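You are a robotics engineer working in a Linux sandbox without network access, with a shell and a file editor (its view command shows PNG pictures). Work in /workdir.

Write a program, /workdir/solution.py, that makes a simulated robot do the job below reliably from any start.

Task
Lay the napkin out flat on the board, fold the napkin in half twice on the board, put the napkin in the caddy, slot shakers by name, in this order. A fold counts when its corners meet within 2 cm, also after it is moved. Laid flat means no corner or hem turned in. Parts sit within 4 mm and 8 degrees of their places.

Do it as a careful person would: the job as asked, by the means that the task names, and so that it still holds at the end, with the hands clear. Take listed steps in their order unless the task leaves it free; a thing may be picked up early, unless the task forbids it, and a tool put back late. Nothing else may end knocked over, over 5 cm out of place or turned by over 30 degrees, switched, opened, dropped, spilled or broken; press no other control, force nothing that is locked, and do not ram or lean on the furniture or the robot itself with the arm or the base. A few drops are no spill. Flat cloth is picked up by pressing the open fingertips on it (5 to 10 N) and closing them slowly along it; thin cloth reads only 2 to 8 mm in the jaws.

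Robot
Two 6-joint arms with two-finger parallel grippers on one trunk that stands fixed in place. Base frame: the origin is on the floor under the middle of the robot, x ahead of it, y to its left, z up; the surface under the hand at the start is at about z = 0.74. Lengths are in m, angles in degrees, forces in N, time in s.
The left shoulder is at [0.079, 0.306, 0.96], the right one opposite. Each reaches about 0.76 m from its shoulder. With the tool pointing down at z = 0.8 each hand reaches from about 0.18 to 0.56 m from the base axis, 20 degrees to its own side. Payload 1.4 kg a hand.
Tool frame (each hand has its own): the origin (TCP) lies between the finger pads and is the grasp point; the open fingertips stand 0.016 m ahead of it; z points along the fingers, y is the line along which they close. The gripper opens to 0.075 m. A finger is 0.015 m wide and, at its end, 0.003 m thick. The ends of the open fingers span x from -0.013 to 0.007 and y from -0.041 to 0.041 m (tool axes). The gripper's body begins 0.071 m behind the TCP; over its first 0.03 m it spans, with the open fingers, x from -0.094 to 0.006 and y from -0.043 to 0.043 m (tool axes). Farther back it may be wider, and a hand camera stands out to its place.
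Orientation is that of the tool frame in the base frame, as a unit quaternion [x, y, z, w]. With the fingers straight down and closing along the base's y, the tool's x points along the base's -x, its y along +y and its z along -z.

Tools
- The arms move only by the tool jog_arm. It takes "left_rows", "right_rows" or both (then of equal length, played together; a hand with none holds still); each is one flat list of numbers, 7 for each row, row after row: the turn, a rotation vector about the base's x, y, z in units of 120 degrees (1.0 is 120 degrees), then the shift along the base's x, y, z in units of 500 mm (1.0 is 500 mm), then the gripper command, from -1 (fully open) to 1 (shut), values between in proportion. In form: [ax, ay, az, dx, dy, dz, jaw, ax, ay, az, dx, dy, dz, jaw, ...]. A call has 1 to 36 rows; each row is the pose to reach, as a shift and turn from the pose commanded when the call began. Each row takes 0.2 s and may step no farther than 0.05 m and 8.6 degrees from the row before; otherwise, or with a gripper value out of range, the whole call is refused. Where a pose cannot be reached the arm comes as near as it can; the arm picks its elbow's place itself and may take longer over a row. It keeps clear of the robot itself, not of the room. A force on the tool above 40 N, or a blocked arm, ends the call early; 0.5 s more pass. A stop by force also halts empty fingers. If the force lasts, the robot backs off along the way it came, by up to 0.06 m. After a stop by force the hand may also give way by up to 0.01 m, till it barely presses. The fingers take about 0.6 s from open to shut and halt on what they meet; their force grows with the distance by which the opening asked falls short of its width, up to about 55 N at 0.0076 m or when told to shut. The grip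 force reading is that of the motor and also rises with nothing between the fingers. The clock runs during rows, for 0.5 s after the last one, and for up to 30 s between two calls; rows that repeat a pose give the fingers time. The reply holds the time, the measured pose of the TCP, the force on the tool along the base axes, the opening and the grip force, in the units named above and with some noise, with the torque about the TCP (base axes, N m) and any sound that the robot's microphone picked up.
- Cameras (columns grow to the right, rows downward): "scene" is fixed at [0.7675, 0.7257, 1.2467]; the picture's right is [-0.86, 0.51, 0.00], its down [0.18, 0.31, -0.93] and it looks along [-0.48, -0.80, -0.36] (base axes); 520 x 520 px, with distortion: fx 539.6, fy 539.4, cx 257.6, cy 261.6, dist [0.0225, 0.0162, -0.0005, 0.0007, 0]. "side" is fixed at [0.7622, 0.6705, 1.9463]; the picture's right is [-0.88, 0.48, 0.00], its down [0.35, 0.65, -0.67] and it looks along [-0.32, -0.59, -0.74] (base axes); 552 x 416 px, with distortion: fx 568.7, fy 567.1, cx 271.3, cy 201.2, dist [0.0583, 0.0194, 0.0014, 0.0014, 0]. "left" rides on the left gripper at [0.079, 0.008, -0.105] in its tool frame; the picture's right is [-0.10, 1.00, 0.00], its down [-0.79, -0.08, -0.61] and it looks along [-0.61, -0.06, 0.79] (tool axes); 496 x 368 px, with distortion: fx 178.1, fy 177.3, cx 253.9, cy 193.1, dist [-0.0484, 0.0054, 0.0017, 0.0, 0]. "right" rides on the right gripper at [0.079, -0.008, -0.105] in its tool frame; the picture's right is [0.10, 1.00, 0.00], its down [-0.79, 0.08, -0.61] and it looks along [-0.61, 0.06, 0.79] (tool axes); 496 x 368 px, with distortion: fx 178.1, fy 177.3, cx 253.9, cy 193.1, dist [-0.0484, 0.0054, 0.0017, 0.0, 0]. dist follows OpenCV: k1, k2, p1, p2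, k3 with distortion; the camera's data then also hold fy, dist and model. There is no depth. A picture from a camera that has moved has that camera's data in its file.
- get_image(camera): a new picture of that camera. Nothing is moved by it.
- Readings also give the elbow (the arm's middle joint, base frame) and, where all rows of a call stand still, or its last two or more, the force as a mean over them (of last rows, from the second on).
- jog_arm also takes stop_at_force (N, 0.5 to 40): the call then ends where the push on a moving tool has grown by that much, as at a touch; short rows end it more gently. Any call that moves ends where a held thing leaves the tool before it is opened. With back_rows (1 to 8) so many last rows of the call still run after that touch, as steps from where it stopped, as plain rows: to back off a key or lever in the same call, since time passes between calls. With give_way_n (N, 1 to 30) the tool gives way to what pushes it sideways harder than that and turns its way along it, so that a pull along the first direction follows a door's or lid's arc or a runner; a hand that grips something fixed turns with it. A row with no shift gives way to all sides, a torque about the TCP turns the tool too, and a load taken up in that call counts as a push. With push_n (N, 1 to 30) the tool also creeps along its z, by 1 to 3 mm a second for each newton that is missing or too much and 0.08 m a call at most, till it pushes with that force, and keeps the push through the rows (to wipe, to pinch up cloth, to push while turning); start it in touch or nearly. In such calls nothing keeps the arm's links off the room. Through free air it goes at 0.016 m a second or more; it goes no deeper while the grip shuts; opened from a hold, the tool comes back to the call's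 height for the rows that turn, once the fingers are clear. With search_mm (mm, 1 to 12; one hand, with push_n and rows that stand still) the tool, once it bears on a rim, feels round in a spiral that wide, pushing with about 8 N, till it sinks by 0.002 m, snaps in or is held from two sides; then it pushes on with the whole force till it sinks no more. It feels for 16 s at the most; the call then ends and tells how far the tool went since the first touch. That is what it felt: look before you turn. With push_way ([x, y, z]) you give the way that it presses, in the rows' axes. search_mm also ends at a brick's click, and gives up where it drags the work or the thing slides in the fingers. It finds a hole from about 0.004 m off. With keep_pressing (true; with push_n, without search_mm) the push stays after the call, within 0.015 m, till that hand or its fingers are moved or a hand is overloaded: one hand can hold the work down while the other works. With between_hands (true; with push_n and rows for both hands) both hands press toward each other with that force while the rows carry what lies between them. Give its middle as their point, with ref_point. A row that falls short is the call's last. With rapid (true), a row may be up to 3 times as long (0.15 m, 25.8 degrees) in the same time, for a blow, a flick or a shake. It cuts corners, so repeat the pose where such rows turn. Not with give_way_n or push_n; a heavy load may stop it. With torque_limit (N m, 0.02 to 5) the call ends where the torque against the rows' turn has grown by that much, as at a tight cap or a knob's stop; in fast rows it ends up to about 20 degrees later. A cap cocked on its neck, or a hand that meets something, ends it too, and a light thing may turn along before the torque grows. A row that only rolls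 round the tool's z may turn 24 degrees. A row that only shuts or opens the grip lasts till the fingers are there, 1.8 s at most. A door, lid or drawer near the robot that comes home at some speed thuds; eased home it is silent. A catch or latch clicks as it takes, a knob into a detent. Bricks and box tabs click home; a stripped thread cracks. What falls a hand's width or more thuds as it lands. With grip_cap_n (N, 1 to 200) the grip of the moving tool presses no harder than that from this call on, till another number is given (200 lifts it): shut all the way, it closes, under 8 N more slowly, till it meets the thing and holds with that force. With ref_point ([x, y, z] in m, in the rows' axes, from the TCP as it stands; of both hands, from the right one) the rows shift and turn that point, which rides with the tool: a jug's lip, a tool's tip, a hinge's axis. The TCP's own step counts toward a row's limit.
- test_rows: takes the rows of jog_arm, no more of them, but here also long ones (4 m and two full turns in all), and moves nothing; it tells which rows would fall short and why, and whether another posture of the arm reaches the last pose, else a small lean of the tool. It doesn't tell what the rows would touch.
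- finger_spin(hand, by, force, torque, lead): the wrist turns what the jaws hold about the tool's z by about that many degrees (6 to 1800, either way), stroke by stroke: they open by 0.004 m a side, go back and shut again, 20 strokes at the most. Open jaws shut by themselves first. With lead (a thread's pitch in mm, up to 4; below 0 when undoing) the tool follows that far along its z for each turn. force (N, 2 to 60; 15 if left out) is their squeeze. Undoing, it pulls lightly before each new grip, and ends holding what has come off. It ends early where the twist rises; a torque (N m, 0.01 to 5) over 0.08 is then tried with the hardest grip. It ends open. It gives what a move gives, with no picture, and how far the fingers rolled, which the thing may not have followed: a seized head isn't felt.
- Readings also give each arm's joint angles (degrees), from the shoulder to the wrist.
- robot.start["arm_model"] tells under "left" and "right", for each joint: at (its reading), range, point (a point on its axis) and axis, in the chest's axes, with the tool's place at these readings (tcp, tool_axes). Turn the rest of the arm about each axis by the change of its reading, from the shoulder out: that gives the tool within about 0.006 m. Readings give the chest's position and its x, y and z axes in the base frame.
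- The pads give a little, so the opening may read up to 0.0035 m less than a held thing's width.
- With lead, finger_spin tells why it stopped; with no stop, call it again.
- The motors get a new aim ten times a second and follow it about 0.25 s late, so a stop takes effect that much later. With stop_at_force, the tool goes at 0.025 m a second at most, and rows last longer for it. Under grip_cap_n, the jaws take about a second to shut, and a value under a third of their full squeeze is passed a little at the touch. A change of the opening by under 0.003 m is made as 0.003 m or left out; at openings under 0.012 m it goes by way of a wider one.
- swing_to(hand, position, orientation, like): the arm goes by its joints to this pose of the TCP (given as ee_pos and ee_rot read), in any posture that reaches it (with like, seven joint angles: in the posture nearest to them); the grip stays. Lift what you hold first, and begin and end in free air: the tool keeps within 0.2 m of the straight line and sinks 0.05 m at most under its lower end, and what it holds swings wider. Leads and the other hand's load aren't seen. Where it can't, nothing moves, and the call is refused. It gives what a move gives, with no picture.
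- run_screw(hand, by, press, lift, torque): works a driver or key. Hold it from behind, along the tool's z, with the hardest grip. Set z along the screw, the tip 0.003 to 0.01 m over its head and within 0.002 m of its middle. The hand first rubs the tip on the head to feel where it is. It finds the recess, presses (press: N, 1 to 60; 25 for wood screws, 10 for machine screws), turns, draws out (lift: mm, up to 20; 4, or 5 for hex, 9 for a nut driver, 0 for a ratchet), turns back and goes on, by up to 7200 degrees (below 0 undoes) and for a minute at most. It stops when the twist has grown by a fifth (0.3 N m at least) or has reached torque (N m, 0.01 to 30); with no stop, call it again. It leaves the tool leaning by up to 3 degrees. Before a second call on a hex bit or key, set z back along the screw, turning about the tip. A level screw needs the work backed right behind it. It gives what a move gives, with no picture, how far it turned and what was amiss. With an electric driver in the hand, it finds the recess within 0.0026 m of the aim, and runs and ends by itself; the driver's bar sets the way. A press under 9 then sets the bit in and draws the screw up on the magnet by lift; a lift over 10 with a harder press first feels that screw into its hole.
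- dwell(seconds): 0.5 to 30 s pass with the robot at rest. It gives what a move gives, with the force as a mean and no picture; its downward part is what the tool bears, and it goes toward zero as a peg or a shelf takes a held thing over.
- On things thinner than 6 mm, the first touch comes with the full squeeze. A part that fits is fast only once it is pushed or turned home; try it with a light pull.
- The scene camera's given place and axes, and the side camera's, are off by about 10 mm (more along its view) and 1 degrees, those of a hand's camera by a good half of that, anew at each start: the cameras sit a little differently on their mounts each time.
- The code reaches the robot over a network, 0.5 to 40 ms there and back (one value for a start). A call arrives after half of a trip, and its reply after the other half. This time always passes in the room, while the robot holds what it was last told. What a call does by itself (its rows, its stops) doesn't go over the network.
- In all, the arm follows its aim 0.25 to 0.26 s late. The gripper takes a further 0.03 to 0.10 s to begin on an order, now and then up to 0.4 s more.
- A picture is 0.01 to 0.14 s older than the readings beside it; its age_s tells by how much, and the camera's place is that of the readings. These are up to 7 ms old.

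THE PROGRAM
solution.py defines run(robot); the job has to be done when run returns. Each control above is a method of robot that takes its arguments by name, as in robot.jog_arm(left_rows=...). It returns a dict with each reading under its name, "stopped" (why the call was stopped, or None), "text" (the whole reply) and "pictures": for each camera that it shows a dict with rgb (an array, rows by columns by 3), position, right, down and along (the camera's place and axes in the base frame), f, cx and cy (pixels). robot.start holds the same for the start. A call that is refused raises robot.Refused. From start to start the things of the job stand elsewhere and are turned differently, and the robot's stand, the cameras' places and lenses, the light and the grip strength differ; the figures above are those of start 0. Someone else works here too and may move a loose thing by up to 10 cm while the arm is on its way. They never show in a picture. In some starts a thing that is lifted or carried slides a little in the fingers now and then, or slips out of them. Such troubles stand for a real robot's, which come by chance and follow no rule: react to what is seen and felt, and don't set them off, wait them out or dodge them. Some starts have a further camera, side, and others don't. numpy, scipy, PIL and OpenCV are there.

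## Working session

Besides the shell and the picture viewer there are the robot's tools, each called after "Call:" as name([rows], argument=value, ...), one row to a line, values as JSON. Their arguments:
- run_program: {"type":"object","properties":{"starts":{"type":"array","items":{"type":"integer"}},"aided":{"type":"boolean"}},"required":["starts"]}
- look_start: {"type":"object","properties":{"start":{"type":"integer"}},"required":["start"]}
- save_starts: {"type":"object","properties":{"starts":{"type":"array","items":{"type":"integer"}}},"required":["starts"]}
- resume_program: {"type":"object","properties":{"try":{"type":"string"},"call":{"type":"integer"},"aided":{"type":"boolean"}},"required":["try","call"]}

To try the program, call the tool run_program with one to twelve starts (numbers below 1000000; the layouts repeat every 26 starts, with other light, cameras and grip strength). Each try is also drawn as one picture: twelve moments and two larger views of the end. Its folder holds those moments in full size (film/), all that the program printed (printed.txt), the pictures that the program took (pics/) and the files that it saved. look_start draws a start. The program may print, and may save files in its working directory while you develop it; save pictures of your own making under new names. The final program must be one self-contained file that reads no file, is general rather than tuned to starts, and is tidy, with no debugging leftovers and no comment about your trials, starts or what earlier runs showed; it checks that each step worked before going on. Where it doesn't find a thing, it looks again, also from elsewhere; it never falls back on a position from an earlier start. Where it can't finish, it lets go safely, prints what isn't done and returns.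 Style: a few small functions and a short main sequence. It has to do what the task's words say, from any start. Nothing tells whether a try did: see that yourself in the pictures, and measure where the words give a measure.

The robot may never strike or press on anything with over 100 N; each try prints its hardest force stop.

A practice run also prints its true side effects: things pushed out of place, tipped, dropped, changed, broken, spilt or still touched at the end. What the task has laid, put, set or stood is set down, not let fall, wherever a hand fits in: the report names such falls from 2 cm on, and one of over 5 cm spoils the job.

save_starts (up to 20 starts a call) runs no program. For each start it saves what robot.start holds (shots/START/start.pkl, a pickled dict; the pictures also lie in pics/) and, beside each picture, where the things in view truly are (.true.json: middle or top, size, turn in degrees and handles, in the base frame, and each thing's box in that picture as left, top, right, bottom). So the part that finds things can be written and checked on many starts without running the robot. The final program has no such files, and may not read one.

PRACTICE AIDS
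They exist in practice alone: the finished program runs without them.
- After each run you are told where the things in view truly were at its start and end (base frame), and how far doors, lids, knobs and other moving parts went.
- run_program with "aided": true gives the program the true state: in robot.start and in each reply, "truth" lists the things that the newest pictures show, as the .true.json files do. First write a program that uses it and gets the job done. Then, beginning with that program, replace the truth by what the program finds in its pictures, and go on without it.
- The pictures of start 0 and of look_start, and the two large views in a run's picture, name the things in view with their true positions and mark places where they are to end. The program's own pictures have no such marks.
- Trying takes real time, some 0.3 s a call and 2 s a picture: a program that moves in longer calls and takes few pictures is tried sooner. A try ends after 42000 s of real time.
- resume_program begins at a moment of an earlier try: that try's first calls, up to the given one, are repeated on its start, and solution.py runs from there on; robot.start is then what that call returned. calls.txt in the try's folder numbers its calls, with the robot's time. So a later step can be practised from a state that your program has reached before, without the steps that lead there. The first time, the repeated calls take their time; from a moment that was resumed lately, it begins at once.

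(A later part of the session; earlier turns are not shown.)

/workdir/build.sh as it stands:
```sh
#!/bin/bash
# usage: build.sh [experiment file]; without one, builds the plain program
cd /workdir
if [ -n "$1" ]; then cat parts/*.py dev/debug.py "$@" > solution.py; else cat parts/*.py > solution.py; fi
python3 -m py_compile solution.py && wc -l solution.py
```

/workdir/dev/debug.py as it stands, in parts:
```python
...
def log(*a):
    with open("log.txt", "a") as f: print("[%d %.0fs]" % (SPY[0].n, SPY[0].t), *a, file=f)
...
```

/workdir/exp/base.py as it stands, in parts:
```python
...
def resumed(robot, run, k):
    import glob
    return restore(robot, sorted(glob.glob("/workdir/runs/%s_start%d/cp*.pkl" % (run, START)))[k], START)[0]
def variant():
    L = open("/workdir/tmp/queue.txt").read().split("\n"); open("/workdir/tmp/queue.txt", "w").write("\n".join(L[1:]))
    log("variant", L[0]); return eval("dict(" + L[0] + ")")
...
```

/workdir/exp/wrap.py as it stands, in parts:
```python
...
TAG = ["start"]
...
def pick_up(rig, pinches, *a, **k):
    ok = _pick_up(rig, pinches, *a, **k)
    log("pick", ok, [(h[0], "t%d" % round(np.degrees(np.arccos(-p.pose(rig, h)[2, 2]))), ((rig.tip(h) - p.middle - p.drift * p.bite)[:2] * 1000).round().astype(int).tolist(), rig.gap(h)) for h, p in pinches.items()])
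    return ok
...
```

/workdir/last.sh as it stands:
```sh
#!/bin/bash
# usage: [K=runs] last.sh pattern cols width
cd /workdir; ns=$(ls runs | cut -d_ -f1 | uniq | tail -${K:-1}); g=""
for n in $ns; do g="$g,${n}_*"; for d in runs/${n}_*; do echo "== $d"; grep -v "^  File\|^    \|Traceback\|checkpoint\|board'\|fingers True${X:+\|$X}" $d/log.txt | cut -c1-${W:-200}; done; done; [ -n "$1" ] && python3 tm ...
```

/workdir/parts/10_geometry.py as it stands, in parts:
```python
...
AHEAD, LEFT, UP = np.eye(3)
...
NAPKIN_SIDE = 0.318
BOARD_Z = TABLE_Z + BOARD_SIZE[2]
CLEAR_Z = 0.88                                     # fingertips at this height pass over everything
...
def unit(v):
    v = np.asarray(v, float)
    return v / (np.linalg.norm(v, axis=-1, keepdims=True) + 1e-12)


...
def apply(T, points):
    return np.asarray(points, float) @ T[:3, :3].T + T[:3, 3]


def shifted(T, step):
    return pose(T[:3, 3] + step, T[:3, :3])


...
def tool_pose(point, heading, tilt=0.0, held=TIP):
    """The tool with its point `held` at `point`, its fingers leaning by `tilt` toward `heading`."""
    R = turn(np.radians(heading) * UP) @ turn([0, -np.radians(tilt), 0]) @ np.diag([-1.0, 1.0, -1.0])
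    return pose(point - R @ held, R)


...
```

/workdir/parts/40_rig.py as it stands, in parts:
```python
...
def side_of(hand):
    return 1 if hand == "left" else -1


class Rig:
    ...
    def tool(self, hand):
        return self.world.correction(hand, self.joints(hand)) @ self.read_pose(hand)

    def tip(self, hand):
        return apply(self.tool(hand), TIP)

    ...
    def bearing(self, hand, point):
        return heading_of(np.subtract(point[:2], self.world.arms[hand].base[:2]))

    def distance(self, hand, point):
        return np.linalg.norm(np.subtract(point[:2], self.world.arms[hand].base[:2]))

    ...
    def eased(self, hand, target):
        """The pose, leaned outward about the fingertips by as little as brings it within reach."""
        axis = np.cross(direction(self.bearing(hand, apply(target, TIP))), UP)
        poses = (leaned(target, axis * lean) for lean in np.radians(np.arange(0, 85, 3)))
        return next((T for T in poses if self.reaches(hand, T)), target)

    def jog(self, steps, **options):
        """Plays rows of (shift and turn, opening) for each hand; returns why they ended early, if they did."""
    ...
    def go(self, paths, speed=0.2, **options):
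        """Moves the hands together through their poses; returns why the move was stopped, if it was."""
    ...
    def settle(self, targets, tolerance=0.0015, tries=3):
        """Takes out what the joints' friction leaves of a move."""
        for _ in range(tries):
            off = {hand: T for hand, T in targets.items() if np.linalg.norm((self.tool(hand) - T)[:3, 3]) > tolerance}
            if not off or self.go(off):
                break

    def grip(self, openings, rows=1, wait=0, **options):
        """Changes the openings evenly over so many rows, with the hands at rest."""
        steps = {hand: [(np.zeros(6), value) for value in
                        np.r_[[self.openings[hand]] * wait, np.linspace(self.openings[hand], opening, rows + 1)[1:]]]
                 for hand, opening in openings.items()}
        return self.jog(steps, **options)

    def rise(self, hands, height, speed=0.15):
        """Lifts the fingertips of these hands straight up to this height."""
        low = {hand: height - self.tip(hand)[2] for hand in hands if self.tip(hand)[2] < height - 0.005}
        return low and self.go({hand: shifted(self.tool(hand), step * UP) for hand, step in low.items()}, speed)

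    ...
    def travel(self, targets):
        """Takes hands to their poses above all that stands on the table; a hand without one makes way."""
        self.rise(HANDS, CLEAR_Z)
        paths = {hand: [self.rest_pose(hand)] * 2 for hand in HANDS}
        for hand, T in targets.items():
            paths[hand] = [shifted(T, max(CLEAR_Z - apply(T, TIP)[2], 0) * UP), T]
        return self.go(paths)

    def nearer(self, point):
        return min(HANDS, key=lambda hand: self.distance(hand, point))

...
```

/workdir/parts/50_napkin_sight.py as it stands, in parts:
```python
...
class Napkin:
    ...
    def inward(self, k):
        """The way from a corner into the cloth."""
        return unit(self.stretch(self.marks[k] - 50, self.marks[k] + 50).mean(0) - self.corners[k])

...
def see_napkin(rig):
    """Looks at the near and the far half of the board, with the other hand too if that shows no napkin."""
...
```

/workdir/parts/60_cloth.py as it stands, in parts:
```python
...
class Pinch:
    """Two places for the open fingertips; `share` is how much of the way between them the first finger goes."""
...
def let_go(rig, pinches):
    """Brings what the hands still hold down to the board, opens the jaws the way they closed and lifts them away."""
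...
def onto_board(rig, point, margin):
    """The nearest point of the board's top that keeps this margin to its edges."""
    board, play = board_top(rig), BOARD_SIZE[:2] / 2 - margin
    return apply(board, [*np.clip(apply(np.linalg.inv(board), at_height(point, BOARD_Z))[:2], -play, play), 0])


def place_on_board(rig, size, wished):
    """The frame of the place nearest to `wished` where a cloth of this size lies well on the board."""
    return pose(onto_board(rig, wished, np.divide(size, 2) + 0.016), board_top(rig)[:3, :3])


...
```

View /workdir/tmp/m.png

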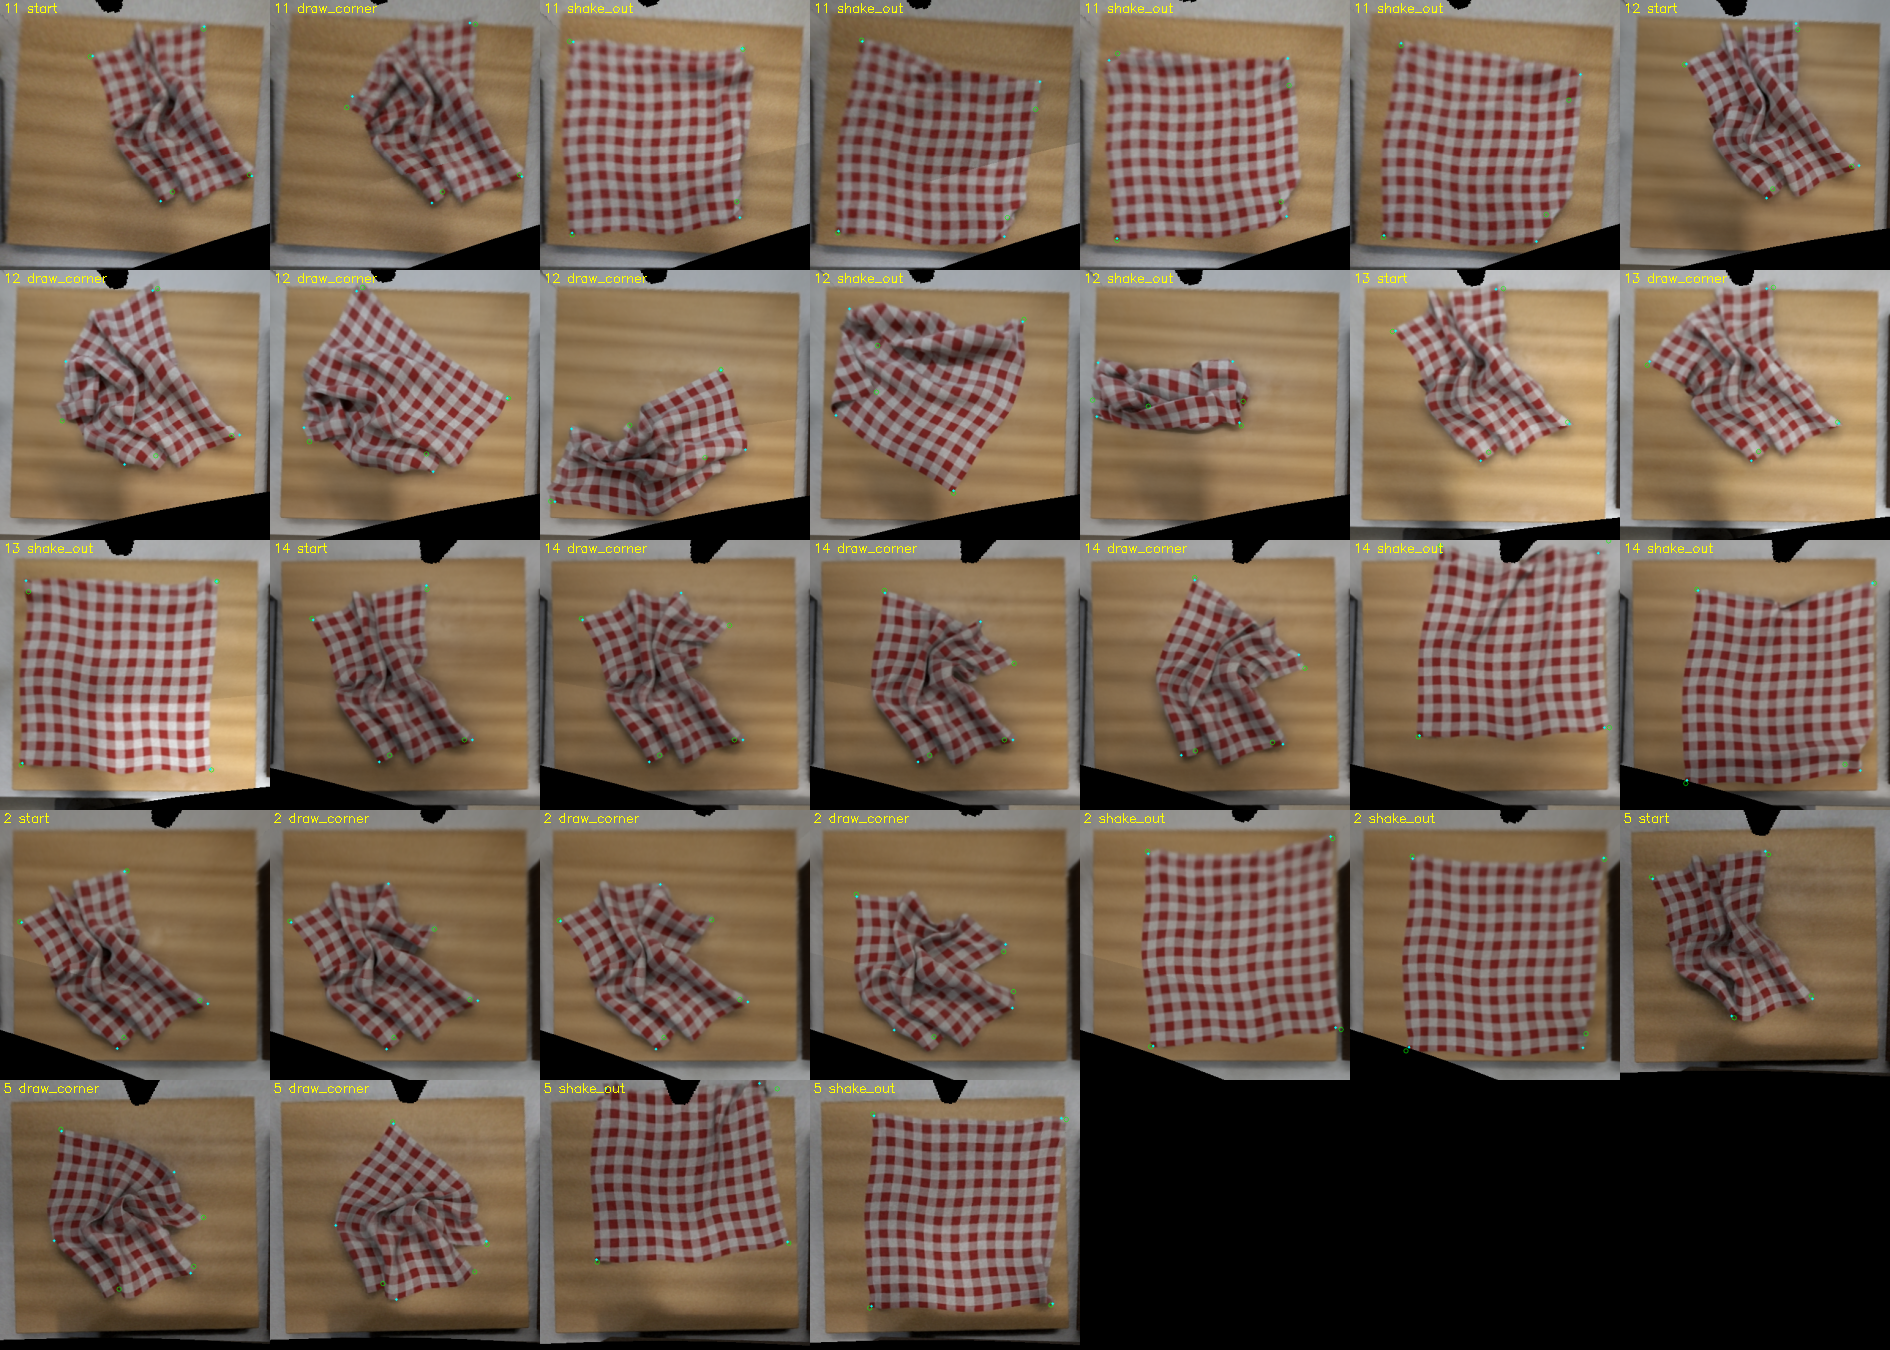

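```bash
cd /workdir && cat > exp/f1.py <<'E'
def stroke(rig, strokes, push=4, opening=0.0, heading=None):
    poses = {}
    for hand, (a, b) in strokes.items():
        rig.openings[hand] = opening
        h = 0 if heading is None else heading
        poses[hand] = rig.eased(hand, tool_pose(a + 0.013 * UP, h))
    rig.travel(poses); rig.settle(poses)
    press = dict(push_n=push, push_way=[0, 0, -1])
    rig.grip(dict.fromkeys(strokes, opening), rows=7, **press)
    t0 = {h: rig.tip(h) for h in strokes}
    n = int(max(np.linalg.norm(b - a) for a, b in strokes.values()) / 0.008) + 1
    rig.jog({hand: [(np.r_[(b - a) * s, 0, 0, 0], opening) for s in np.linspace(0, 1, n + 1)[1:]] for hand, (a, b) in strokes.items()}, **press)
    for h, (a, b) in strokes.items(): log("stroke", h, ((t0[h] - a) * 1000).round(), ((rig.tip(h) - b) * 1000).round(), rig.reading[h + "_contact_force"])
    rig.rise(strokes, CLEAR_Z)
def experiment(robot):
    v = variant(); rig = resumed(robot, v["run"], v["cp"]); k = v["k"]
    n = see_napkin(rig); c = n.corners[k]; inw = unit(n.middle - c); hand = rig.nearer(c)
    TAG[0] = "in"
    if v["mode"] == "drag":
        a = c + v["depth"] * inw; stroke(rig, {hand: (a, a + v["dist"] * inw)}, v.get("push", 4))
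    else:
        a = c + v["depth"] * inw; p = Pinch(a - 0.018 * LEFT, a + 0.018 * LEFT, 0)
        pick_up(rig, {hand: p})
        rig.go({hand: [tool_pose(a + s * inw + z * UP, 0) for s, z in v["path"]]}, 0.08); let_go(rig, {hand: p})
    n = see_napkin(rig); c2 = n.corners[k]
    TAG[0] = "out"
    a = c2 + 0.015 * n.inward(k); stroke(rig, {hand: (a, c - 0.0 * inw)}, v.get("push", 4))
    see_napkin(rig)
E
./build.sh exp/base.py exp/wrap.py exp/f1.py
ls runs/057_start{11,14,2}/cp*; cat > tmp/queue.txt <<'E'
run="057",cp=5,k=2,mode="drag",depth=0.07,dist=0.08
run="057",cp=5,k=2,mode="drag",depth=0.06,dist=0.07
run="057",cp=5,k=2,mode="drag",depth=0.06,dist=0.07
run="057",cp=5,k=2,mode="lift",depth=0.07,path=[(0.02,0.06),(0.03,0.10),(0.06,0.06),(0.10,0.012)]
E
```

```text
1085 solution.py
runs/057_start11/cp017.pkl
runs/057_start11/cp034.pkl
runs/057_start11/cp051.pkl
runs/057_start11/cp069.pkl
runs/057_start11/cp088.pkl
runs/057_start11/cp107.pkl
runs/057_start14/cp017.pkl
runs/057_start14/cp034.pkl
runs/057_start14/cp048.pkl
runs/057_start14/cp062.pkl
runs/057_start14/cp082.pkl
runs/057_start14/cp100.pkl
runs/057_start2/cp017.pkl
runs/057_start2/cp034.pkl
runs/057_start2/cp050.pkl
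runs/057_start2/cp067.pkl
runs/057_start2/cp084.pkl
runs/057_start2/cp100.pkl
```

Call:
resume_program(try="057_start11", call=107, aided=true)

```text
start 11: the program ran to its end; ended at 239 s after 27 calls; force stops 0; side effects: none; picture: runs/058_start11/film.png
truly, at the start (base frame, m): napkin middle [0.53, -0.154, 0.775], its own corners [[0.679, -0.209, 0.777], [0.632, -0.024, 0.763], [0.412, -0.16, 0.763], [0.441, -0.286, 0.763]], 44% lying open; board top [0.504, -0.099, 0.762], turned -93.0 degrees; caddy top [0.453, -0.47, 0.746], turned -90.0 degrees; cheese shaker middle [0.649, 0.159, 0.778], turned -107.0 degrees; chili shaker middle [0.396, 0.263, 0.788], turned -92.0 degrees; basil shaker middle [0.622, 0.279, 0.778], turned 14.0 degrees; garlic shaker middle [0.418, 0.155, 0.788], turned 117.0 degrees; fennel shaker middle [0.547, 0.232, 0.788], turned -118.0 degrees; board middle [0.504, -0.099, 0.751], turned -93.0 degrees; shaker stand middle [0.462, 0.216, 0.753], turned -88.0 degrees; caddy middle [0.489, -0.47, 0.755], turned -90.0 degrees
truly, at the end (base frame, m): napkin middle [0.488, -0.091, 0.765], its own corners [[0.562, -0.234, 0.763], [0.65, 0.039, 0.769], [0.34, 0.064, 0.763], [0.357, -0.206, 0.763]], 90% lying open; board top [0.504, -0.099, 0.762], turned -93.0 degrees; caddy top [0.453, -0.47, 0.746], turned -90.0 degrees; cheese shaker middle [0.649, 0.159, 0.778], turned -107.0 degrees; chili shaker middle [0.396, 0.263, 0.788], turned -92.0 degrees; basil shaker middle [0.622, 0.279, 0.778], turned 14.0 degrees; garlic shaker middle [0.418, 0.155, 0.788], turned 117.0 degrees; fennel shaker middle [0.547, 0.232, 0.788], turned -118.0 degrees; board middle [0.504, -0.099, 0.751], turned -93.0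 degrees; shaker stand middle [0.462, 0.216, 0.753], turned -88.0 degrees; caddy middle [0.489, -0.47, 0.755], turned -90.0 degrees
```

Call:
resume_program(try="057_start14", call=100, aided=true)

```text
start 14: the program ran to its end; ended at 201 s after 25 calls; force stops 0; side effects: none; picture: runs/059_start14/film.png
truly, at the start (base frame, m): napkin middle [0.396, 0.222, 0.775], its own corners [[0.543, 0.162, 0.776], [0.494, 0.35, 0.763], [0.271, 0.222, 0.763], [0.297, 0.1, 0.763]], 44% lying open; board top [0.402, 0.197, 0.762], turned -89.0 degrees; caddy top [0.353, -0.17, 0.746], turned -90.0 degrees; cheese shaker middle [0.458, 0.458, 0.788], turned -66.0 degrees; chili shaker middle [0.266, 0.518, 0.788], turned 17.0 degrees; basil shaker middle [0.473, 0.543, 0.788], turned -91.0 degrees; garlic shaker middle [0.326, 0.467, 0.788], turned -91.0 degrees; fennel shaker middle [0.408, 0.574, 0.788], turned -41.0 degrees; caddy middle [0.389, -0.17, 0.755], turned -90.0 degrees; board middle [0.402, 0.197, 0.751], turned -89.0 degrees; shaker stand middle [0.397, 0.505, 0.753], turned -91.0 degrees
truly, at the end (base frame, m): napkin middle [0.381, 0.156, 0.764], its own corners [[0.551, 0.001, 0.763], [0.542, 0.293, 0.763], [0.226, 0.312, 0.763], [0.23, 0.007, 0.763]], 94% lying open; board top [0.402, 0.197, 0.762], turned -89.0 degrees; caddy top [0.353, -0.17, 0.746], turned -90.0 degrees; cheese shaker middle [0.458, 0.458, 0.788], turned -66.0 degrees; chili shaker middle [0.266, 0.518, 0.788], turned 17.0 degrees; basil shaker middle [0.473, 0.543, 0.788], turned -91.0 degrees; garlic shaker middle [0.326, 0.467, 0.788], turned -91.0 degrees; fennel shaker middle [0.408, 0.574, 0.788], turned -41.0 degrees; board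 middle [0.402, 0.197, 0.751], turned -89.0 degrees; shaker stand middle [0.397, 0.505, 0.753], turned -91.0 degrees; caddy middle [0.389, -0.17, 0.755], turned -90.0 degrees
```

Call:
resume_program(try="057_start2", call=100, aided=true)

```text
start 2: the program ran to its end; ended at 218 s after 26 calls; force stops 0; side effects: none; picture: runs/060_start2/film.png
truly, at the start (base frame, m): napkin middle [0.481, 0.127, 0.775], its own corners [[0.637, 0.095, 0.763], [0.554, 0.27, 0.763], [0.365, 0.101, 0.765], [0.424, -0.023, 0.763]], 45% lying open; board top [0.515, 0.082, 0.762], turned -90.0 degrees; caddy top [0.453, -0.27, 0.746], turned -90.0 degrees; cheese shaker middle [0.625, 0.342, 0.788], turned 95.0 degrees; chili shaker middle [0.319, 0.401, 0.778], turned -155.0 degrees; basil shaker middle [0.598, 0.429, 0.788], turned 10.0 degrees; garlic shaker middle [0.419, 0.372, 0.788], turned -5.0 degrees; fennel shaker middle [0.486, 0.45, 0.788], turned 114.0 degrees; board middle [0.515, 0.082, 0.751], turned -90.0 degrees; caddy middle [0.489, -0.27, 0.755], turned -90.0 degrees; shaker stand middle [0.518, 0.405, 0.753], turned -88.0 degrees
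truly, at the end (base frame, m): napkin middle [0.496, 0.057, 0.764], its own corners [[0.655, -0.112, 0.763], [0.66, 0.202, 0.763], [0.342, 0.211, 0.763], [0.354, -0.086, 0.764]], 95% lying open; board top [0.515, 0.082, 0.762], turned -90.0 degrees; caddy top [0.453, -0.27, 0.746], turned -90.0 degrees; cheese shaker middle [0.625, 0.342, 0.788], turned 95.0 degrees; chili shaker middle [0.319, 0.401, 0.778], turned -155.0 degrees; basil shaker middle [0.598, 0.429, 0.788], turned 10.0 degrees; garlic shaker middle [0.419, 0.372, 0.788], turned -5.0 degrees; fennel shaker middle [0.486, 0.45, 0.788], turned 114.0 degrees; board middle [0.515, 0.082, 0.751], turned -90.0 degrees; shaker stand middle [0.518, 0.405, 0.753], turned -88.0 degrees; caddy middle [0.489, -0.27, 0.755], turned -90.0 degrees
```

Call:
resume_program(try="057_start11", call=107, aided=true)

```text
start 11: the program ran to its end; ended at 252 s after 33 calls; force stops 0; side effects: none; picture: runs/061_start11/film.png
truly, at the start (base frame, m): napkin middle [0.53, -0.154, 0.775], its own corners [[0.679, -0.209, 0.777], [0.632, -0.024, 0.763], [0.412, -0.16, 0.763], [0.441, -0.286, 0.763]], 44% lying open; board top [0.504, -0.099, 0.762], turned -93.0 degrees; caddy top [0.453, -0.47, 0.746], turned -90.0 degrees; cheese shaker middle [0.649, 0.159, 0.778], turned -107.0 degrees; chili shaker middle [0.396, 0.263, 0.788], turned -92.0 degrees; basil shaker middle [0.622, 0.279, 0.778], turned 14.0 degrees; garlic shaker middle [0.418, 0.155, 0.788], turned 117.0 degrees; fennel shaker middle [0.547, 0.232, 0.788], turned -118.0 degrees; board middle [0.504, -0.099, 0.751], turned -93.0 degrees; shaker stand middle [0.462, 0.216, 0.753], turned -88.0 degrees; caddy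 middle [0.489, -0.47, 0.755], turned -90.0 degrees
truly, at the end (base frame, m): napkin middle [0.475, -0.117, 0.768], its own corners [[0.553, -0.216, 0.764], [0.577, 0.046, 0.769], [0.284, -0.058, 0.747], [0.439, -0.192, 0.769]], 68% lying open; board top [0.504, -0.099, 0.762], turned -93.0 degrees; caddy top [0.453, -0.47, 0.746], turned -90.0 degrees; cheese shaker middle [0.649, 0.159, 0.778], turned -107.0 degrees; chili shaker middle [0.396, 0.263, 0.788], turned -92.0 degrees; basil shaker middle [0.622, 0.279, 0.778], turned 14.0 degrees; garlic shaker middle [0.418, 0.155, 0.788], turned 117.0 degrees; fennel shaker middle [0.547, 0.232, 0.788], turned -118.0 degrees; board middle [0.504, -0.099, 0.751], turned -93.0 degrees; shaker stand middle [0.462, 0.216, 0.753], turned -88.0 degrees; caddy middle [0.489, -0.47, 0.755], turned -90.0 degrees
```

```bash
cd /workdir && K=4 W=170 ./last.sh 's*' 6 300
```

```text
== runs/058_start11
[0 0s] variant run="057",cp=5,k=2,mode="drag",depth=0.07,dist=0.08
[4 212s] @start [[57, -136, 2], [147, 137, 6], [-166, 167, 1], [-130, -99, 10]] open 0.92 err [3, 3, 43, 45]
[4 212s]   seen area 0.91 sides [314 253 278 297] blunt [8, 1, 2, 4]
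[9 220s] stroke right [2. 1. 4.] [-4. -4.  4.] [-4.8, -2.1, 3.2]
[15 225s] @in [[56, -135, 1], [147, 137, 7], [-165, 158, 1], [-92, -80, 1]] open 0.76 err [3, 3, 19, 45]
[15 225s]   seen area 0.75 sides [312 237 222 294] blunt [4, 4, 11, 3]
[21 234s] stroke right [1. 2. 4.] [31. 12.  4.] [3.1, 0.9, 8.8]
[27 239s] @out [[57, -135, 1], [147, 137, 7], [-163, 164, 1], [-148, -106, 1]] open 0.9 err [4, 3, 21, 46]
[27 239s]   seen area 0.89 sides [312 259 273 297] blunt [4, 2, 12, 5]
== runs/059_start14
[0 0s] variant run="057",cp=5,k=2,mode="drag",depth=0.06,dist=0.07
[4 174s] @start [[150, -194, 3], [141, 96, 1], [-177, 114, 1], [-145, -147, 1]] open 0.91 err [3, 3, 26, 2]
[4 174s]   seen area 0.90 sides [312 283 307 285] blunt [1, 5, -12, 0]
[7 181s] stroke left [-0.  1.  5.] [-4. -5.  4.] [-5.2, 0.9, 6.1]
[13 186s] @in [[151, -192, 4], [141, 96, 1], [-176, 114, 1], [-122, -128, 5]] open 0.82 err [4, 3, 11, 1]
[13 186s]   seen area 0.80 sides [310 254 271 285] blunt [2, 4, -6, -1]
[19 195s] stroke left [ 1. -1.  5.] [ 5. -1.  5.] [2.1, 1.3, 6.3]
[25 201s] @out [[147, -197, 1], [141, 95, 1], [-175, 116, 1], [-174, -189, 1]] open 0.94 err [3, 2, 2, 6]
[25 201s]   seen area 0.92 sides [311 301 318 284] blunt [2, 2, 2, 1]
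== runs/060_start2
[0 0s] variant run="057",cp=5,k=2,mode="drag",depth=0.06,dist=0.07
[4 184s] @start [[140, -195, 1], [145, 119, 1], [-173, 130, 1], [-145, -164, 1]] open 0.97 err [4, 7, 22, 2]
[4 184s]   seen area 0.95 sides [307 284 311 312] blunt [7, 4, -3, 0]
[10 195s] stroke right [2. 1. 3.] [-3. -4.  2.] [-5.7, -5.1, 3.4]
[16 202s] @in [[139, -195, 1], [145, 119, 1], [-173, 130, 1], [-101, -147, 1]] open 0.86 err [4, 5, 4, 3]
[16 202s]   seen area 0.84 sides [310 275 249 312] blunt [6, 1, -25, 0]
[20 212s] stroke right [ 0. -0.  3.] [24. 15.  2.] [4.2, 0.9, 8.6]
[26 218s] @out [[139, -194, 1], [145, 119, 1], [-173, 130, 1], [-162, -167, 2]] open 0.95 err [3, 5, 2, 2]
[26 218s]   seen area 0.93 sides [313 290 303 311] blunt [6, 0, -13, 1]
== runs/061_start11
[0 0s] variant run="057",cp=5,k=2,mode="lift",depth=0.07,path=[(0.02,0.06),(0.03,0.10),(0.06,0.06),(0.10,0.012)]
[4 212s] @start [[57, -136, 2], [147, 137, 6], [-166, 167, 1], [-130, -99, 10]] open 0.92 err [3, 4, 46, 46]
[4 212s]   seen area 0.91 sides [313 251 282 297] blunt [6, 1, 1, 5]
[13 225s] pick True [('r', 't0', [0, -1], 0.0017)]
[21 237s] @in [[37, -115, 1], [128, 139, 7], [-185, 113, 1], [-55, -47, 2]] open 0.64 err [2, 3, 80, 50]
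[21 237s]   seen area 0.63 sides [313 129 246 282] blunt [5, 7, -3, 7]
[27 247s] stroke right [2. 3. 4.] [20. 21.  4.] [5.0, 2.2, 7.7]
[33 252s] @out [[48, -117, 2], [74, 145, 7], [-220, 42, -15], [-66, -93, 7]] open 0.68 err [4, 2, 76, 52]
[33 252s]   seen area 0.67 sides [313 150 244 272] blunt [6, 6, 4, 15]
```

View /workdir/tmp/m.png

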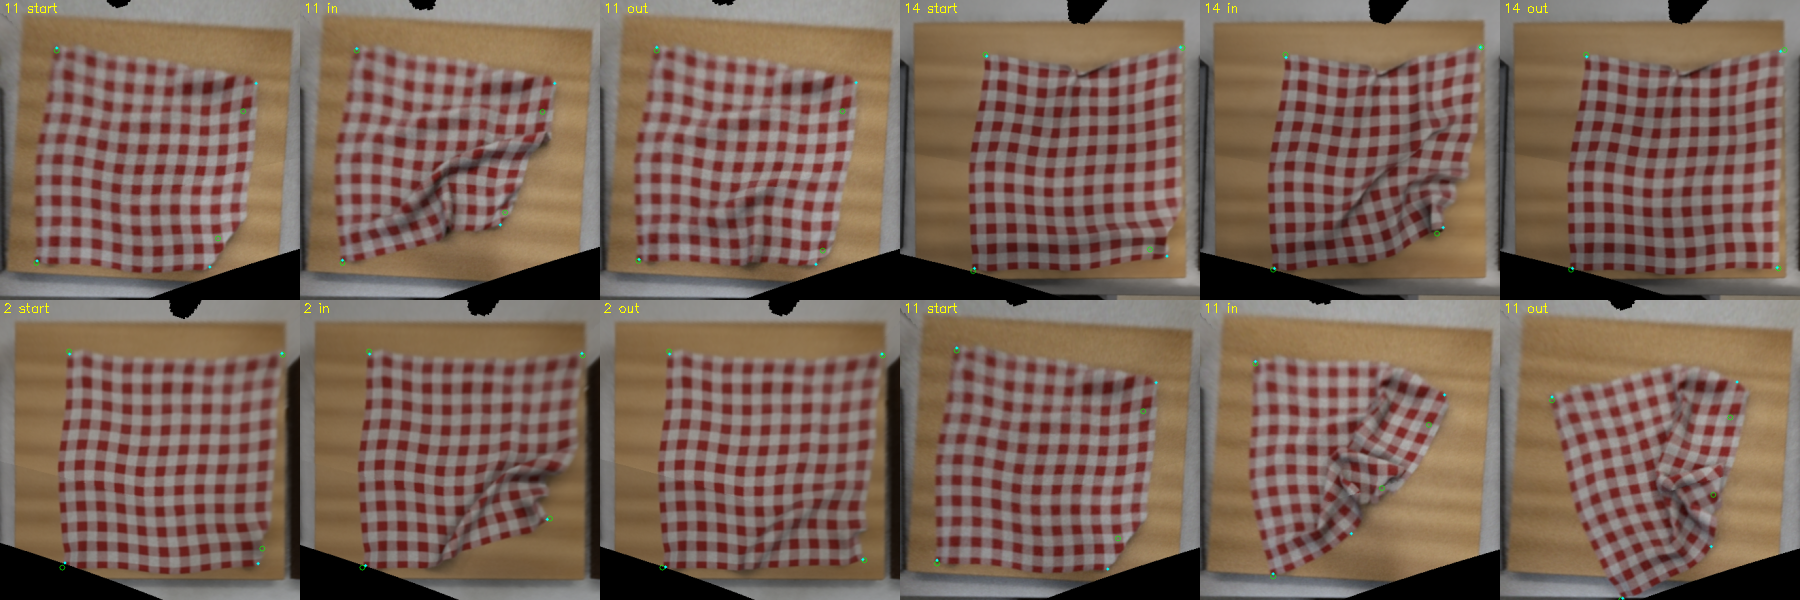

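```bash
cd /workdir && cat > exp/f2.py <<'E'
TOUCH = {"push_n": 2, "push_way": [0, 0, -1]}
def stroke(rig, strokes):
    poses = {}
    for hand, (a, b) in strokes.items():
        rig.openings[hand] = 0.0
        far = max(a, b, key=lambda p: rig.distance(hand, p))
        heading = 0 if rig.distance(hand, far) < 0.6 else rig.bearing(hand, far) - 90 * side_of(hand)
        T = rig.eased(hand, tool_pose(far + 0.02 * UP, heading))
        poses[hand] = shifted(T, a - far)
    rig.travel(poses); rig.settle(poses, 0.002)
    rig.grip(dict.fromkeys(strokes, 0.0), rows=9, **TOUCH)
    t0 = {h: rig.tip(h) for h in strokes}
    rig.go({hand: shifted(rig.tool(hand), (b - rig.tip(hand)) * [1, 1, 0]) for hand, (a, b) in strokes.items()}, 0.06, **TOUCH)
    t1 = {h: rig.tip(h) for h in strokes}; f = {h: rig.reading[h + "_contact_force"] for h in strokes}
    rig.rise(strokes, BOARD_Z + 0.03, 0.08)
    for h, (a, b) in strokes.items(): log("stroke", h[0], "t%d" % np.degrees(np.arccos(-poses[h][2, 2])), ((b - a)[:2] * 1000).round(), ((t0[h] - a) * 1000).round(), ((t1[h] - b) * 1000).round(), f[h])
SQUARE = np.array([[1, 1, 0], [-1, 1, 0], [-1, -1, 0], [1, -1, 0]]) * NAPKIN_SIDE / 2
def experiment(robot):
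    rig = resumed(robot, "057", 0)
    n = see_napkin(rig)
    goals = apply(place_on_board(rig, NAPKIN_SIDE + 0.01, (0.42, 0)), SQUARE)
    for i in range(8):
        k = np.argmax(np.linalg.norm(n.corners - goals, axis=1)); TAG[0] = "k%d" % k
        a = onto_board(rig, n.corners[k] + 0.016 * n.inward(k), 0.008); b = goals[k] + 0.012 * unit(goals.mean(0) - goals[k])
        stroke(rig, {rig.nearer(b): (a, b)})
        n = see_napkin(rig)
E
./build.sh exp/base.py exp/wrap.py exp/f2.py
```

```text
1083 solution.py
```

Call:
resume_program(try="057_start11", call=17, aided=true)

```text
start 11: the program ran to its end; ended at 145 s after 84 calls; force stops 0; side effects: none; picture: runs/062_start11/film.png
truly, at the start (base frame, m): napkin middle [0.53, -0.154, 0.775], its own corners [[0.679, -0.209, 0.777], [0.632, -0.024, 0.763], [0.412, -0.16, 0.763], [0.441, -0.286, 0.763]], 44% lying open; board top [0.504, -0.099, 0.762], turned -93.0 degrees; caddy top [0.453, -0.47, 0.746], turned -90.0 degrees; cheese shaker middle [0.649, 0.159, 0.778], turned -107.0 degrees; chili shaker middle [0.396, 0.263, 0.788], turned -92.0 degrees; basil shaker middle [0.622, 0.279, 0.778], turned 14.0 degrees; garlic shaker middle [0.418, 0.155, 0.788], turned 117.0 degrees; fennel shaker middle [0.547, 0.232, 0.788], turned -118.0 degrees; board middle [0.504, -0.099, 0.751], turned -93.0 degrees; shaker stand middle [0.462, 0.216, 0.753], turned -88.0 degrees; caddy middle [0.489, -0.47, 0.755], turned -90.0 degrees
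truly, at the end (base frame, m): napkin middle [0.477, -0.075, 0.764], its own corners [[0.637, -0.241, 0.764], [0.642, 0.07, 0.763], [0.332, 0.038, 0.764], [0.321, -0.227, 0.763]], 92% lying open; board top [0.504, -0.099, 0.762], turned -93.0 degrees; caddy top [0.453, -0.47, 0.746], turned -90.0 degrees; cheese shaker middle [0.649, 0.159, 0.778], turned -107.0 degrees; chili shaker middle [0.396, 0.263, 0.788], turned -92.0 degrees; basil shaker middle [0.622, 0.279, 0.778], turned 14.0 degrees; garlic shaker middle [0.418, 0.155, 0.788], turned 117.0 degrees; fennel shaker middle [0.547, 0.232, 0.788], turned -118.0 degrees; board middle [0.504, -0.099, 0.751], turned -93.0 degrees; shaker stand middle [0.462, 0.216, 0.753], turned -88.0 degrees; caddy middle [0.489, -0.47, 0.755], turned -90.0 degrees
```

Call:
resume_program(try="057_start5", call=17, aided=true)

```text
start 5: the program ran to its end; ended at 143 s after 91 calls; force stops 0; side effects: none; picture: runs/063_start5/film.png
truly, at the start (base frame, m): napkin middle [0.366, 0.384, 0.776], its own corners [[0.508, 0.328, 0.775], [0.465, 0.517, 0.763], [0.239, 0.374, 0.763], [0.28, 0.25, 0.763]], 43% lying open; board top [0.359, 0.344, 0.762], turned -87.0 degrees; caddy top [0.303, -0.02, 0.746], turned -90.0 degrees; cheese shaker middle [0.437, 0.629, 0.788], turned -135.0 degrees; chili shaker middle [0.246, 0.72, 0.788], turned -86.0 degrees; basil shaker middle [0.443, 0.71, 0.788], turned 69.0 degrees; garlic shaker middle [0.234, 0.647, 0.788], turned -176.0 degrees; fennel shaker middle [0.312, 0.719, 0.788], turned 149.0 degrees; caddy middle [0.339, -0.02, 0.755], turned -90.0 degrees; board middle [0.359, 0.344, 0.751], turned -87.0 degrees; shaker stand middle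 [0.344, 0.686, 0.753], turned -86.0 degrees
truly, at the end (base frame, m): napkin middle [0.357, 0.355, 0.764], its own corners [[0.517, 0.193, 0.766], [0.511, 0.499, 0.763], [0.214, 0.436, 0.763], [0.219, 0.201, 0.763]], 88% lying open; board top [0.359, 0.344, 0.762], turned -87.0 degrees; caddy top [0.303, -0.02, 0.746], turned -90.0 degrees; cheese shaker middle [0.437, 0.629, 0.788], turned -135.0 degrees; chili shaker middle [0.246, 0.72, 0.788], turned -86.0 degrees; basil shaker middle [0.443, 0.71, 0.788], turned 69.0 degrees; garlic shaker middle [0.234, 0.647, 0.788], turned -176.0 degrees; fennel shaker middle [0.312, 0.719, 0.788], turned 149.0 degrees; board middle [0.359, 0.344, 0.751], turned -87.0 degrees; shaker stand middle [0.344, 0.686, 0.753], turned -86.0 degrees; caddy middle [0.339, -0.02, 0.755], turned -90.0 degrees
```

Call:
resume_program(try="057_start2", call=17, aided=true)

```text
start 2: the program ran to its end; ended at 162 s after 92 calls; force stops 0; side effects: none; picture: runs/064_start2/film.png
truly, at the start (base frame, m): napkin middle [0.481, 0.127, 0.775], its own corners [[0.637, 0.095, 0.763], [0.554, 0.27, 0.763], [0.365, 0.101, 0.765], [0.424, -0.023, 0.763]], 45% lying open; board top [0.515, 0.082, 0.762], turned -90.0 degrees; caddy top [0.453, -0.27, 0.746], turned -90.0 degrees; cheese shaker middle [0.625, 0.342, 0.788], turned 95.0 degrees; chili shaker middle [0.319, 0.401, 0.778], turned -155.0 degrees; basil shaker middle [0.598, 0.429, 0.788], turned 10.0 degrees; garlic shaker middle [0.419, 0.372, 0.788], turned -5.0 degrees; fennel shaker middle [0.486, 0.45, 0.788], turned 114.0 degrees; board middle [0.515, 0.082, 0.751], turned -90.0 degrees; caddy middle [0.489, -0.27, 0.755], turned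 -90.0 degrees; shaker stand middle [0.518, 0.405, 0.753], turned -88.0 degrees
truly, at the end (base frame, m): napkin middle [0.505, 0.066, 0.763], its own corners [[0.667, -0.102, 0.763], [0.667, 0.216, 0.763], [0.353, 0.226, 0.763], [0.352, -0.091, 0.763]], 97% lying open; board top [0.515, 0.082, 0.762], turned -90.0 degrees; caddy top [0.453, -0.27, 0.746], turned -90.0 degrees; cheese shaker middle [0.625, 0.342, 0.788], turned 95.0 degrees; chili shaker middle [0.319, 0.401, 0.778], turned -155.0 degrees; basil shaker middle [0.598, 0.429, 0.788], turned 10.0 degrees; garlic shaker middle [0.419, 0.372, 0.788], turned -5.0 degrees; fennel shaker middle [0.486, 0.45, 0.788], turned 114.0 degrees; board middle [0.515, 0.082, 0.751], turned -90.0 degrees; shaker stand middle [0.518, 0.405, 0.753], turned -88.0 degrees; caddy middle [0.489, -0.27, 0.755], turned -90.0 degrees
```

```bash
cd /workdir && K=3 W=150 X='seen area' ./last.sh 's*' 9 215
```

```text
== runs/062_start11
[4 25s] @start [[173, -112, 15], [129, 73, 1], [-93, -60, 1], [-66, -186, 1]] open 0.44 err [4, 23, 4, 3]
[11 40s] stroke l t21 [-56. 226.] [ 3. -4.  5.] [ 30. -32.   2.] [0.8, -3.5, 7.3]
[16 46s] @k1 [[123, -86, 14], [142, 105, 1], [-157, 168, 1], [-175, -95, 1]] open 0.73 err [3, 24, 3, 6]
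[20 57s] stroke l t32 [26. 65.] [ 6. -2.  5.] [ 12. -14.   5.] [-1.2, -0.6, 3.7]
[25 65s] @k0 [[127, -103, 17], [169, 161, 1], [-138, 169, 3], [-175, -86, 1]] open 0.85 err [2, 26, 3, 9]
[30 73s] stroke r t0 [ -4. -49.] [ 0. -1.  5.] [ 4. 11.  5.] [1.8, 3.3, 6.4]
[35 78s] @k2 [[133, -109, 16], [150, 164, 1], [-161, 143, 2], [-176, -122, 1]] open 0.88 err [6, 25, 6, 10]
[39 85s] stroke r t24 [  1. -38.] [6. 1. 8.] [ 9. 11.  8.] [1.7, 2.1, 4.2]
[44 90s] @k3 [[137, -144, 2], [151, 164, 1], [-160, 142, 1], [-174, -123, 1]] open 0.91 err [3, 25, 3, 2]
[49 99s] stroke l t0 [ 2. 23.] [ 1. -1.  1.] [  1. -10.   1.] [1.5, -3.0, 3.2]
[54 105s] @k1 [[130, -141, 2], [151, 165, 1], [-160, 155, 2], [-183, -109, 1]] open 0.91 err [2, 24, 3, 1]
[59 113s] stroke r t0 [  2. -26.] [ 1. -0.  5.] [1. 9. 5.] [0.7, 1.4, 5.0]
[64 118s] @k2 [[134, -142, 2], [145, 167, 1], [-166, 142, 2], [-181, -123, 1]] open 0.93 err [8, 25, 10, 1]
[69 127s] stroke l t0 [ 7. 24.] [-1. -1.  1.] [ -0. -10.   1.] [3.2, -3.3, 4.2]
[74 133s] @k1 [[126, -142, 2], [147, 167, 1], [-162, 156, 2], [-187, -109, 1]] open 0.91 err [2, 24, 7, 2]
[79 141s] stroke r t0 [  1. -27.] [ 1. -0.  5.] [1. 7. 5.] [1.4, 0.9, 3.9]
[84 145s] @k2 [[131, -144, 2], [140, 167, 1], [-170, 139, 2], [-185, -126, 1]] open 0.92 err [3, 26, 12, 2]
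== runs/063_start5
[4 29s] @start [[148, -21, 13], [112, 169, 1], [-119, 34, 1], [-82, -91, 1]] open 0.43 err [4, 10, 5, 6]
[11 40s] stroke l t3 [  22. -161.] [4. 0. 6.] [1. 6. 7.] [-4.7, 2.7, 2.0]
[16 46s] @k3 [[166, -172, 4], [160, 147, 1], [-109, 38, 1], [-90, -114, 1]] open 0.72 err [3, 26, 22, 2]
[23 56s] stroke l t0 [-40. -85.] [ 3. -1. 14.] [-1.  0.  6.] [-0.9, 1.6, 0.7]
[28 61s] @k2 [[168, -173, 4], [160, 147, 1], [-109, 39, 1], [-102, -151, 1]] open 0.81 err [4, 39, 24, 1]
[34 70s] stroke l t0 [-27.  65.] [ 1.  0. 11.] [-0. -1.  5.] [-0.1, -2.2, 3.2]
[39 75s] @k1 [[153, -156, 4], [157, 150, 1], [-142, 97, 1], [-145, -138, 1]] open 0.88 err [4, 37, 2, 1]
[44 83s] stroke l t0 [ -2. -49.] [-1. -1. 11.] [-2.  2.  5.] [-1.4, 2.2, 0.2]
[49 88s] @k2 [[153, -156, 4], [157, 150, 1], [-142, 97, 1], [-144, -139, 1]] open 0.88 err [4, 37, 2, 1]
[54 96s] stroke l t0 [ -2. -50.] [-0. -0. 11.] [-1.  1.  6.] [2.1, -1.2, -1.4]
[59 102s] @k2 [[153, -156, 4], [157, 150, 1], [-142, 97, 1], [-144, -139, 1]] open 0.88 err [4, 37, 2, 1]
[64 110s] stroke l t0 [ -2. -50.] [-0. -1. 12.] [-2.  2.  6.] [-2.7, 2.9, 1.4]
[69 115s] @k2 [[153, -156, 4], [157, 150, 1], [-142, 97, 1], [-144, -139, 1]] open 0.88 err [4, 37, 2, 1]
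[76 125s] stroke l t0 [ -2. -50.] [ 3. -0. 15.] [-1.  2.  9.] [-2.1, 1.9, 0.5]
[81 130s] @k2 [[153, -156, 4], [157, 150, 1], [-142, 96, 1], [-144, -139, 1]] open 0.88 err [4, 37, 2, 1]
[86 138s] stroke l t0 [ -2. -50.] [-1. -1. 11.] [-1.  2.  6.] [-0.8, 1.5, -0.2]
[91 143s] @k2 [[153, -156, 4], [157, 150, 1], [-142, 96, 1], [-144, -139, 1]] open 0.88 err [4, 37, 2, 1]
== runs/064_start2
[4 26s] @start [[122, 14, 1], [38, 188, 1], [-150, 18, 3], [-91, -105, 1]] open 0.45 err [2, 22, 13, 5]
[11 42s] stroke r t45 [  34. -197.] [2. 3. 6.] [28. 23.  2.] [0.8, 3.0, 5.4]
[16 50s] @k3 [[164, -174, 1], [133, 141, 1], [-167, 64, 1], [-109, -150, 1]] open 0.81 err [2, 5, 4, 3]
[21 59s] stroke l t0 [-13.  69.] [-0.  1.  4.] [  6. -13.   3.] [-2.8, -2.1, 5.7]
[26 64s] @k1 [[165, -170, 1], [136, 141, 1], [-172, 128, 1], [-111, -150, 1]] open 0.87 err [3, 4, 3, 2]
[33 75s] stroke r t0 [-49. -41.] [3. 2. 2.] [19. 16.  2.] [4.0, 2.7, 8.2]
[38 81s] @k2 [[153, -181, 1], [137, 133, 1], [-172, 134, 1], [-162, -175, 1]] open 0.95 err [3, 2, 2, 2]
[45 92s] stroke l t18 [18. 11.] [ 4. -0.  5.] [ 2. -4.  5.] [-1.9, 0.1, 1.9]
[50 98s] @k0 [[154, -182, 1], [153, 136, 1], [-165, 142, 1], [-159, -170, 1]] open 0.97 err [2, 3, 2, 2]
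[57 109s] stroke r t0 [-12. -15.] [2. 1. 2.] [9. 8. 2.] [2.9, 2.2, 3.5]
[62 116s] @k2 [[151, -185, 1], [150, 131, 1], [-166, 142, 1], [-165, -176, 1]] open 0.98 err [3, 4, 2, 2]
[67 124s] stroke l t18 [ 6. 12.] [5. 0. 5.] [ 3. -6.  5.] [-8.2, 1.7, 3.5]
[72 131s] @k0 [[153, -183, 1], [151, 136, 1], [-163, 143, 1], [-161, -172, 1]] open 0.97 err [2, 3, 2, 2]
[77 140s] stroke r t0 [ -8. -13.] [ 0. -0.  2.] [8. 9. 2.] [3.2, 2.2, 5.4]
[82 146s] @k2 [[153, -183, 1], [151, 135, 1], [-163, 143, 1], [-162, -173, 1]] open 0.97 err [2, 3, 2, 2]
[87 156s] stroke r t0 [ -7. -12.] [-1.  1.  2.] [ 7. 10.  2.] [2.1, 2.3, 3.7]
[92 162s] @k2 [[153, -183, 1], [151, 135, 1], [-163, 143, 1], [-162, -174, 1]] open 0.97 err [3, 3, 2, 3]
```

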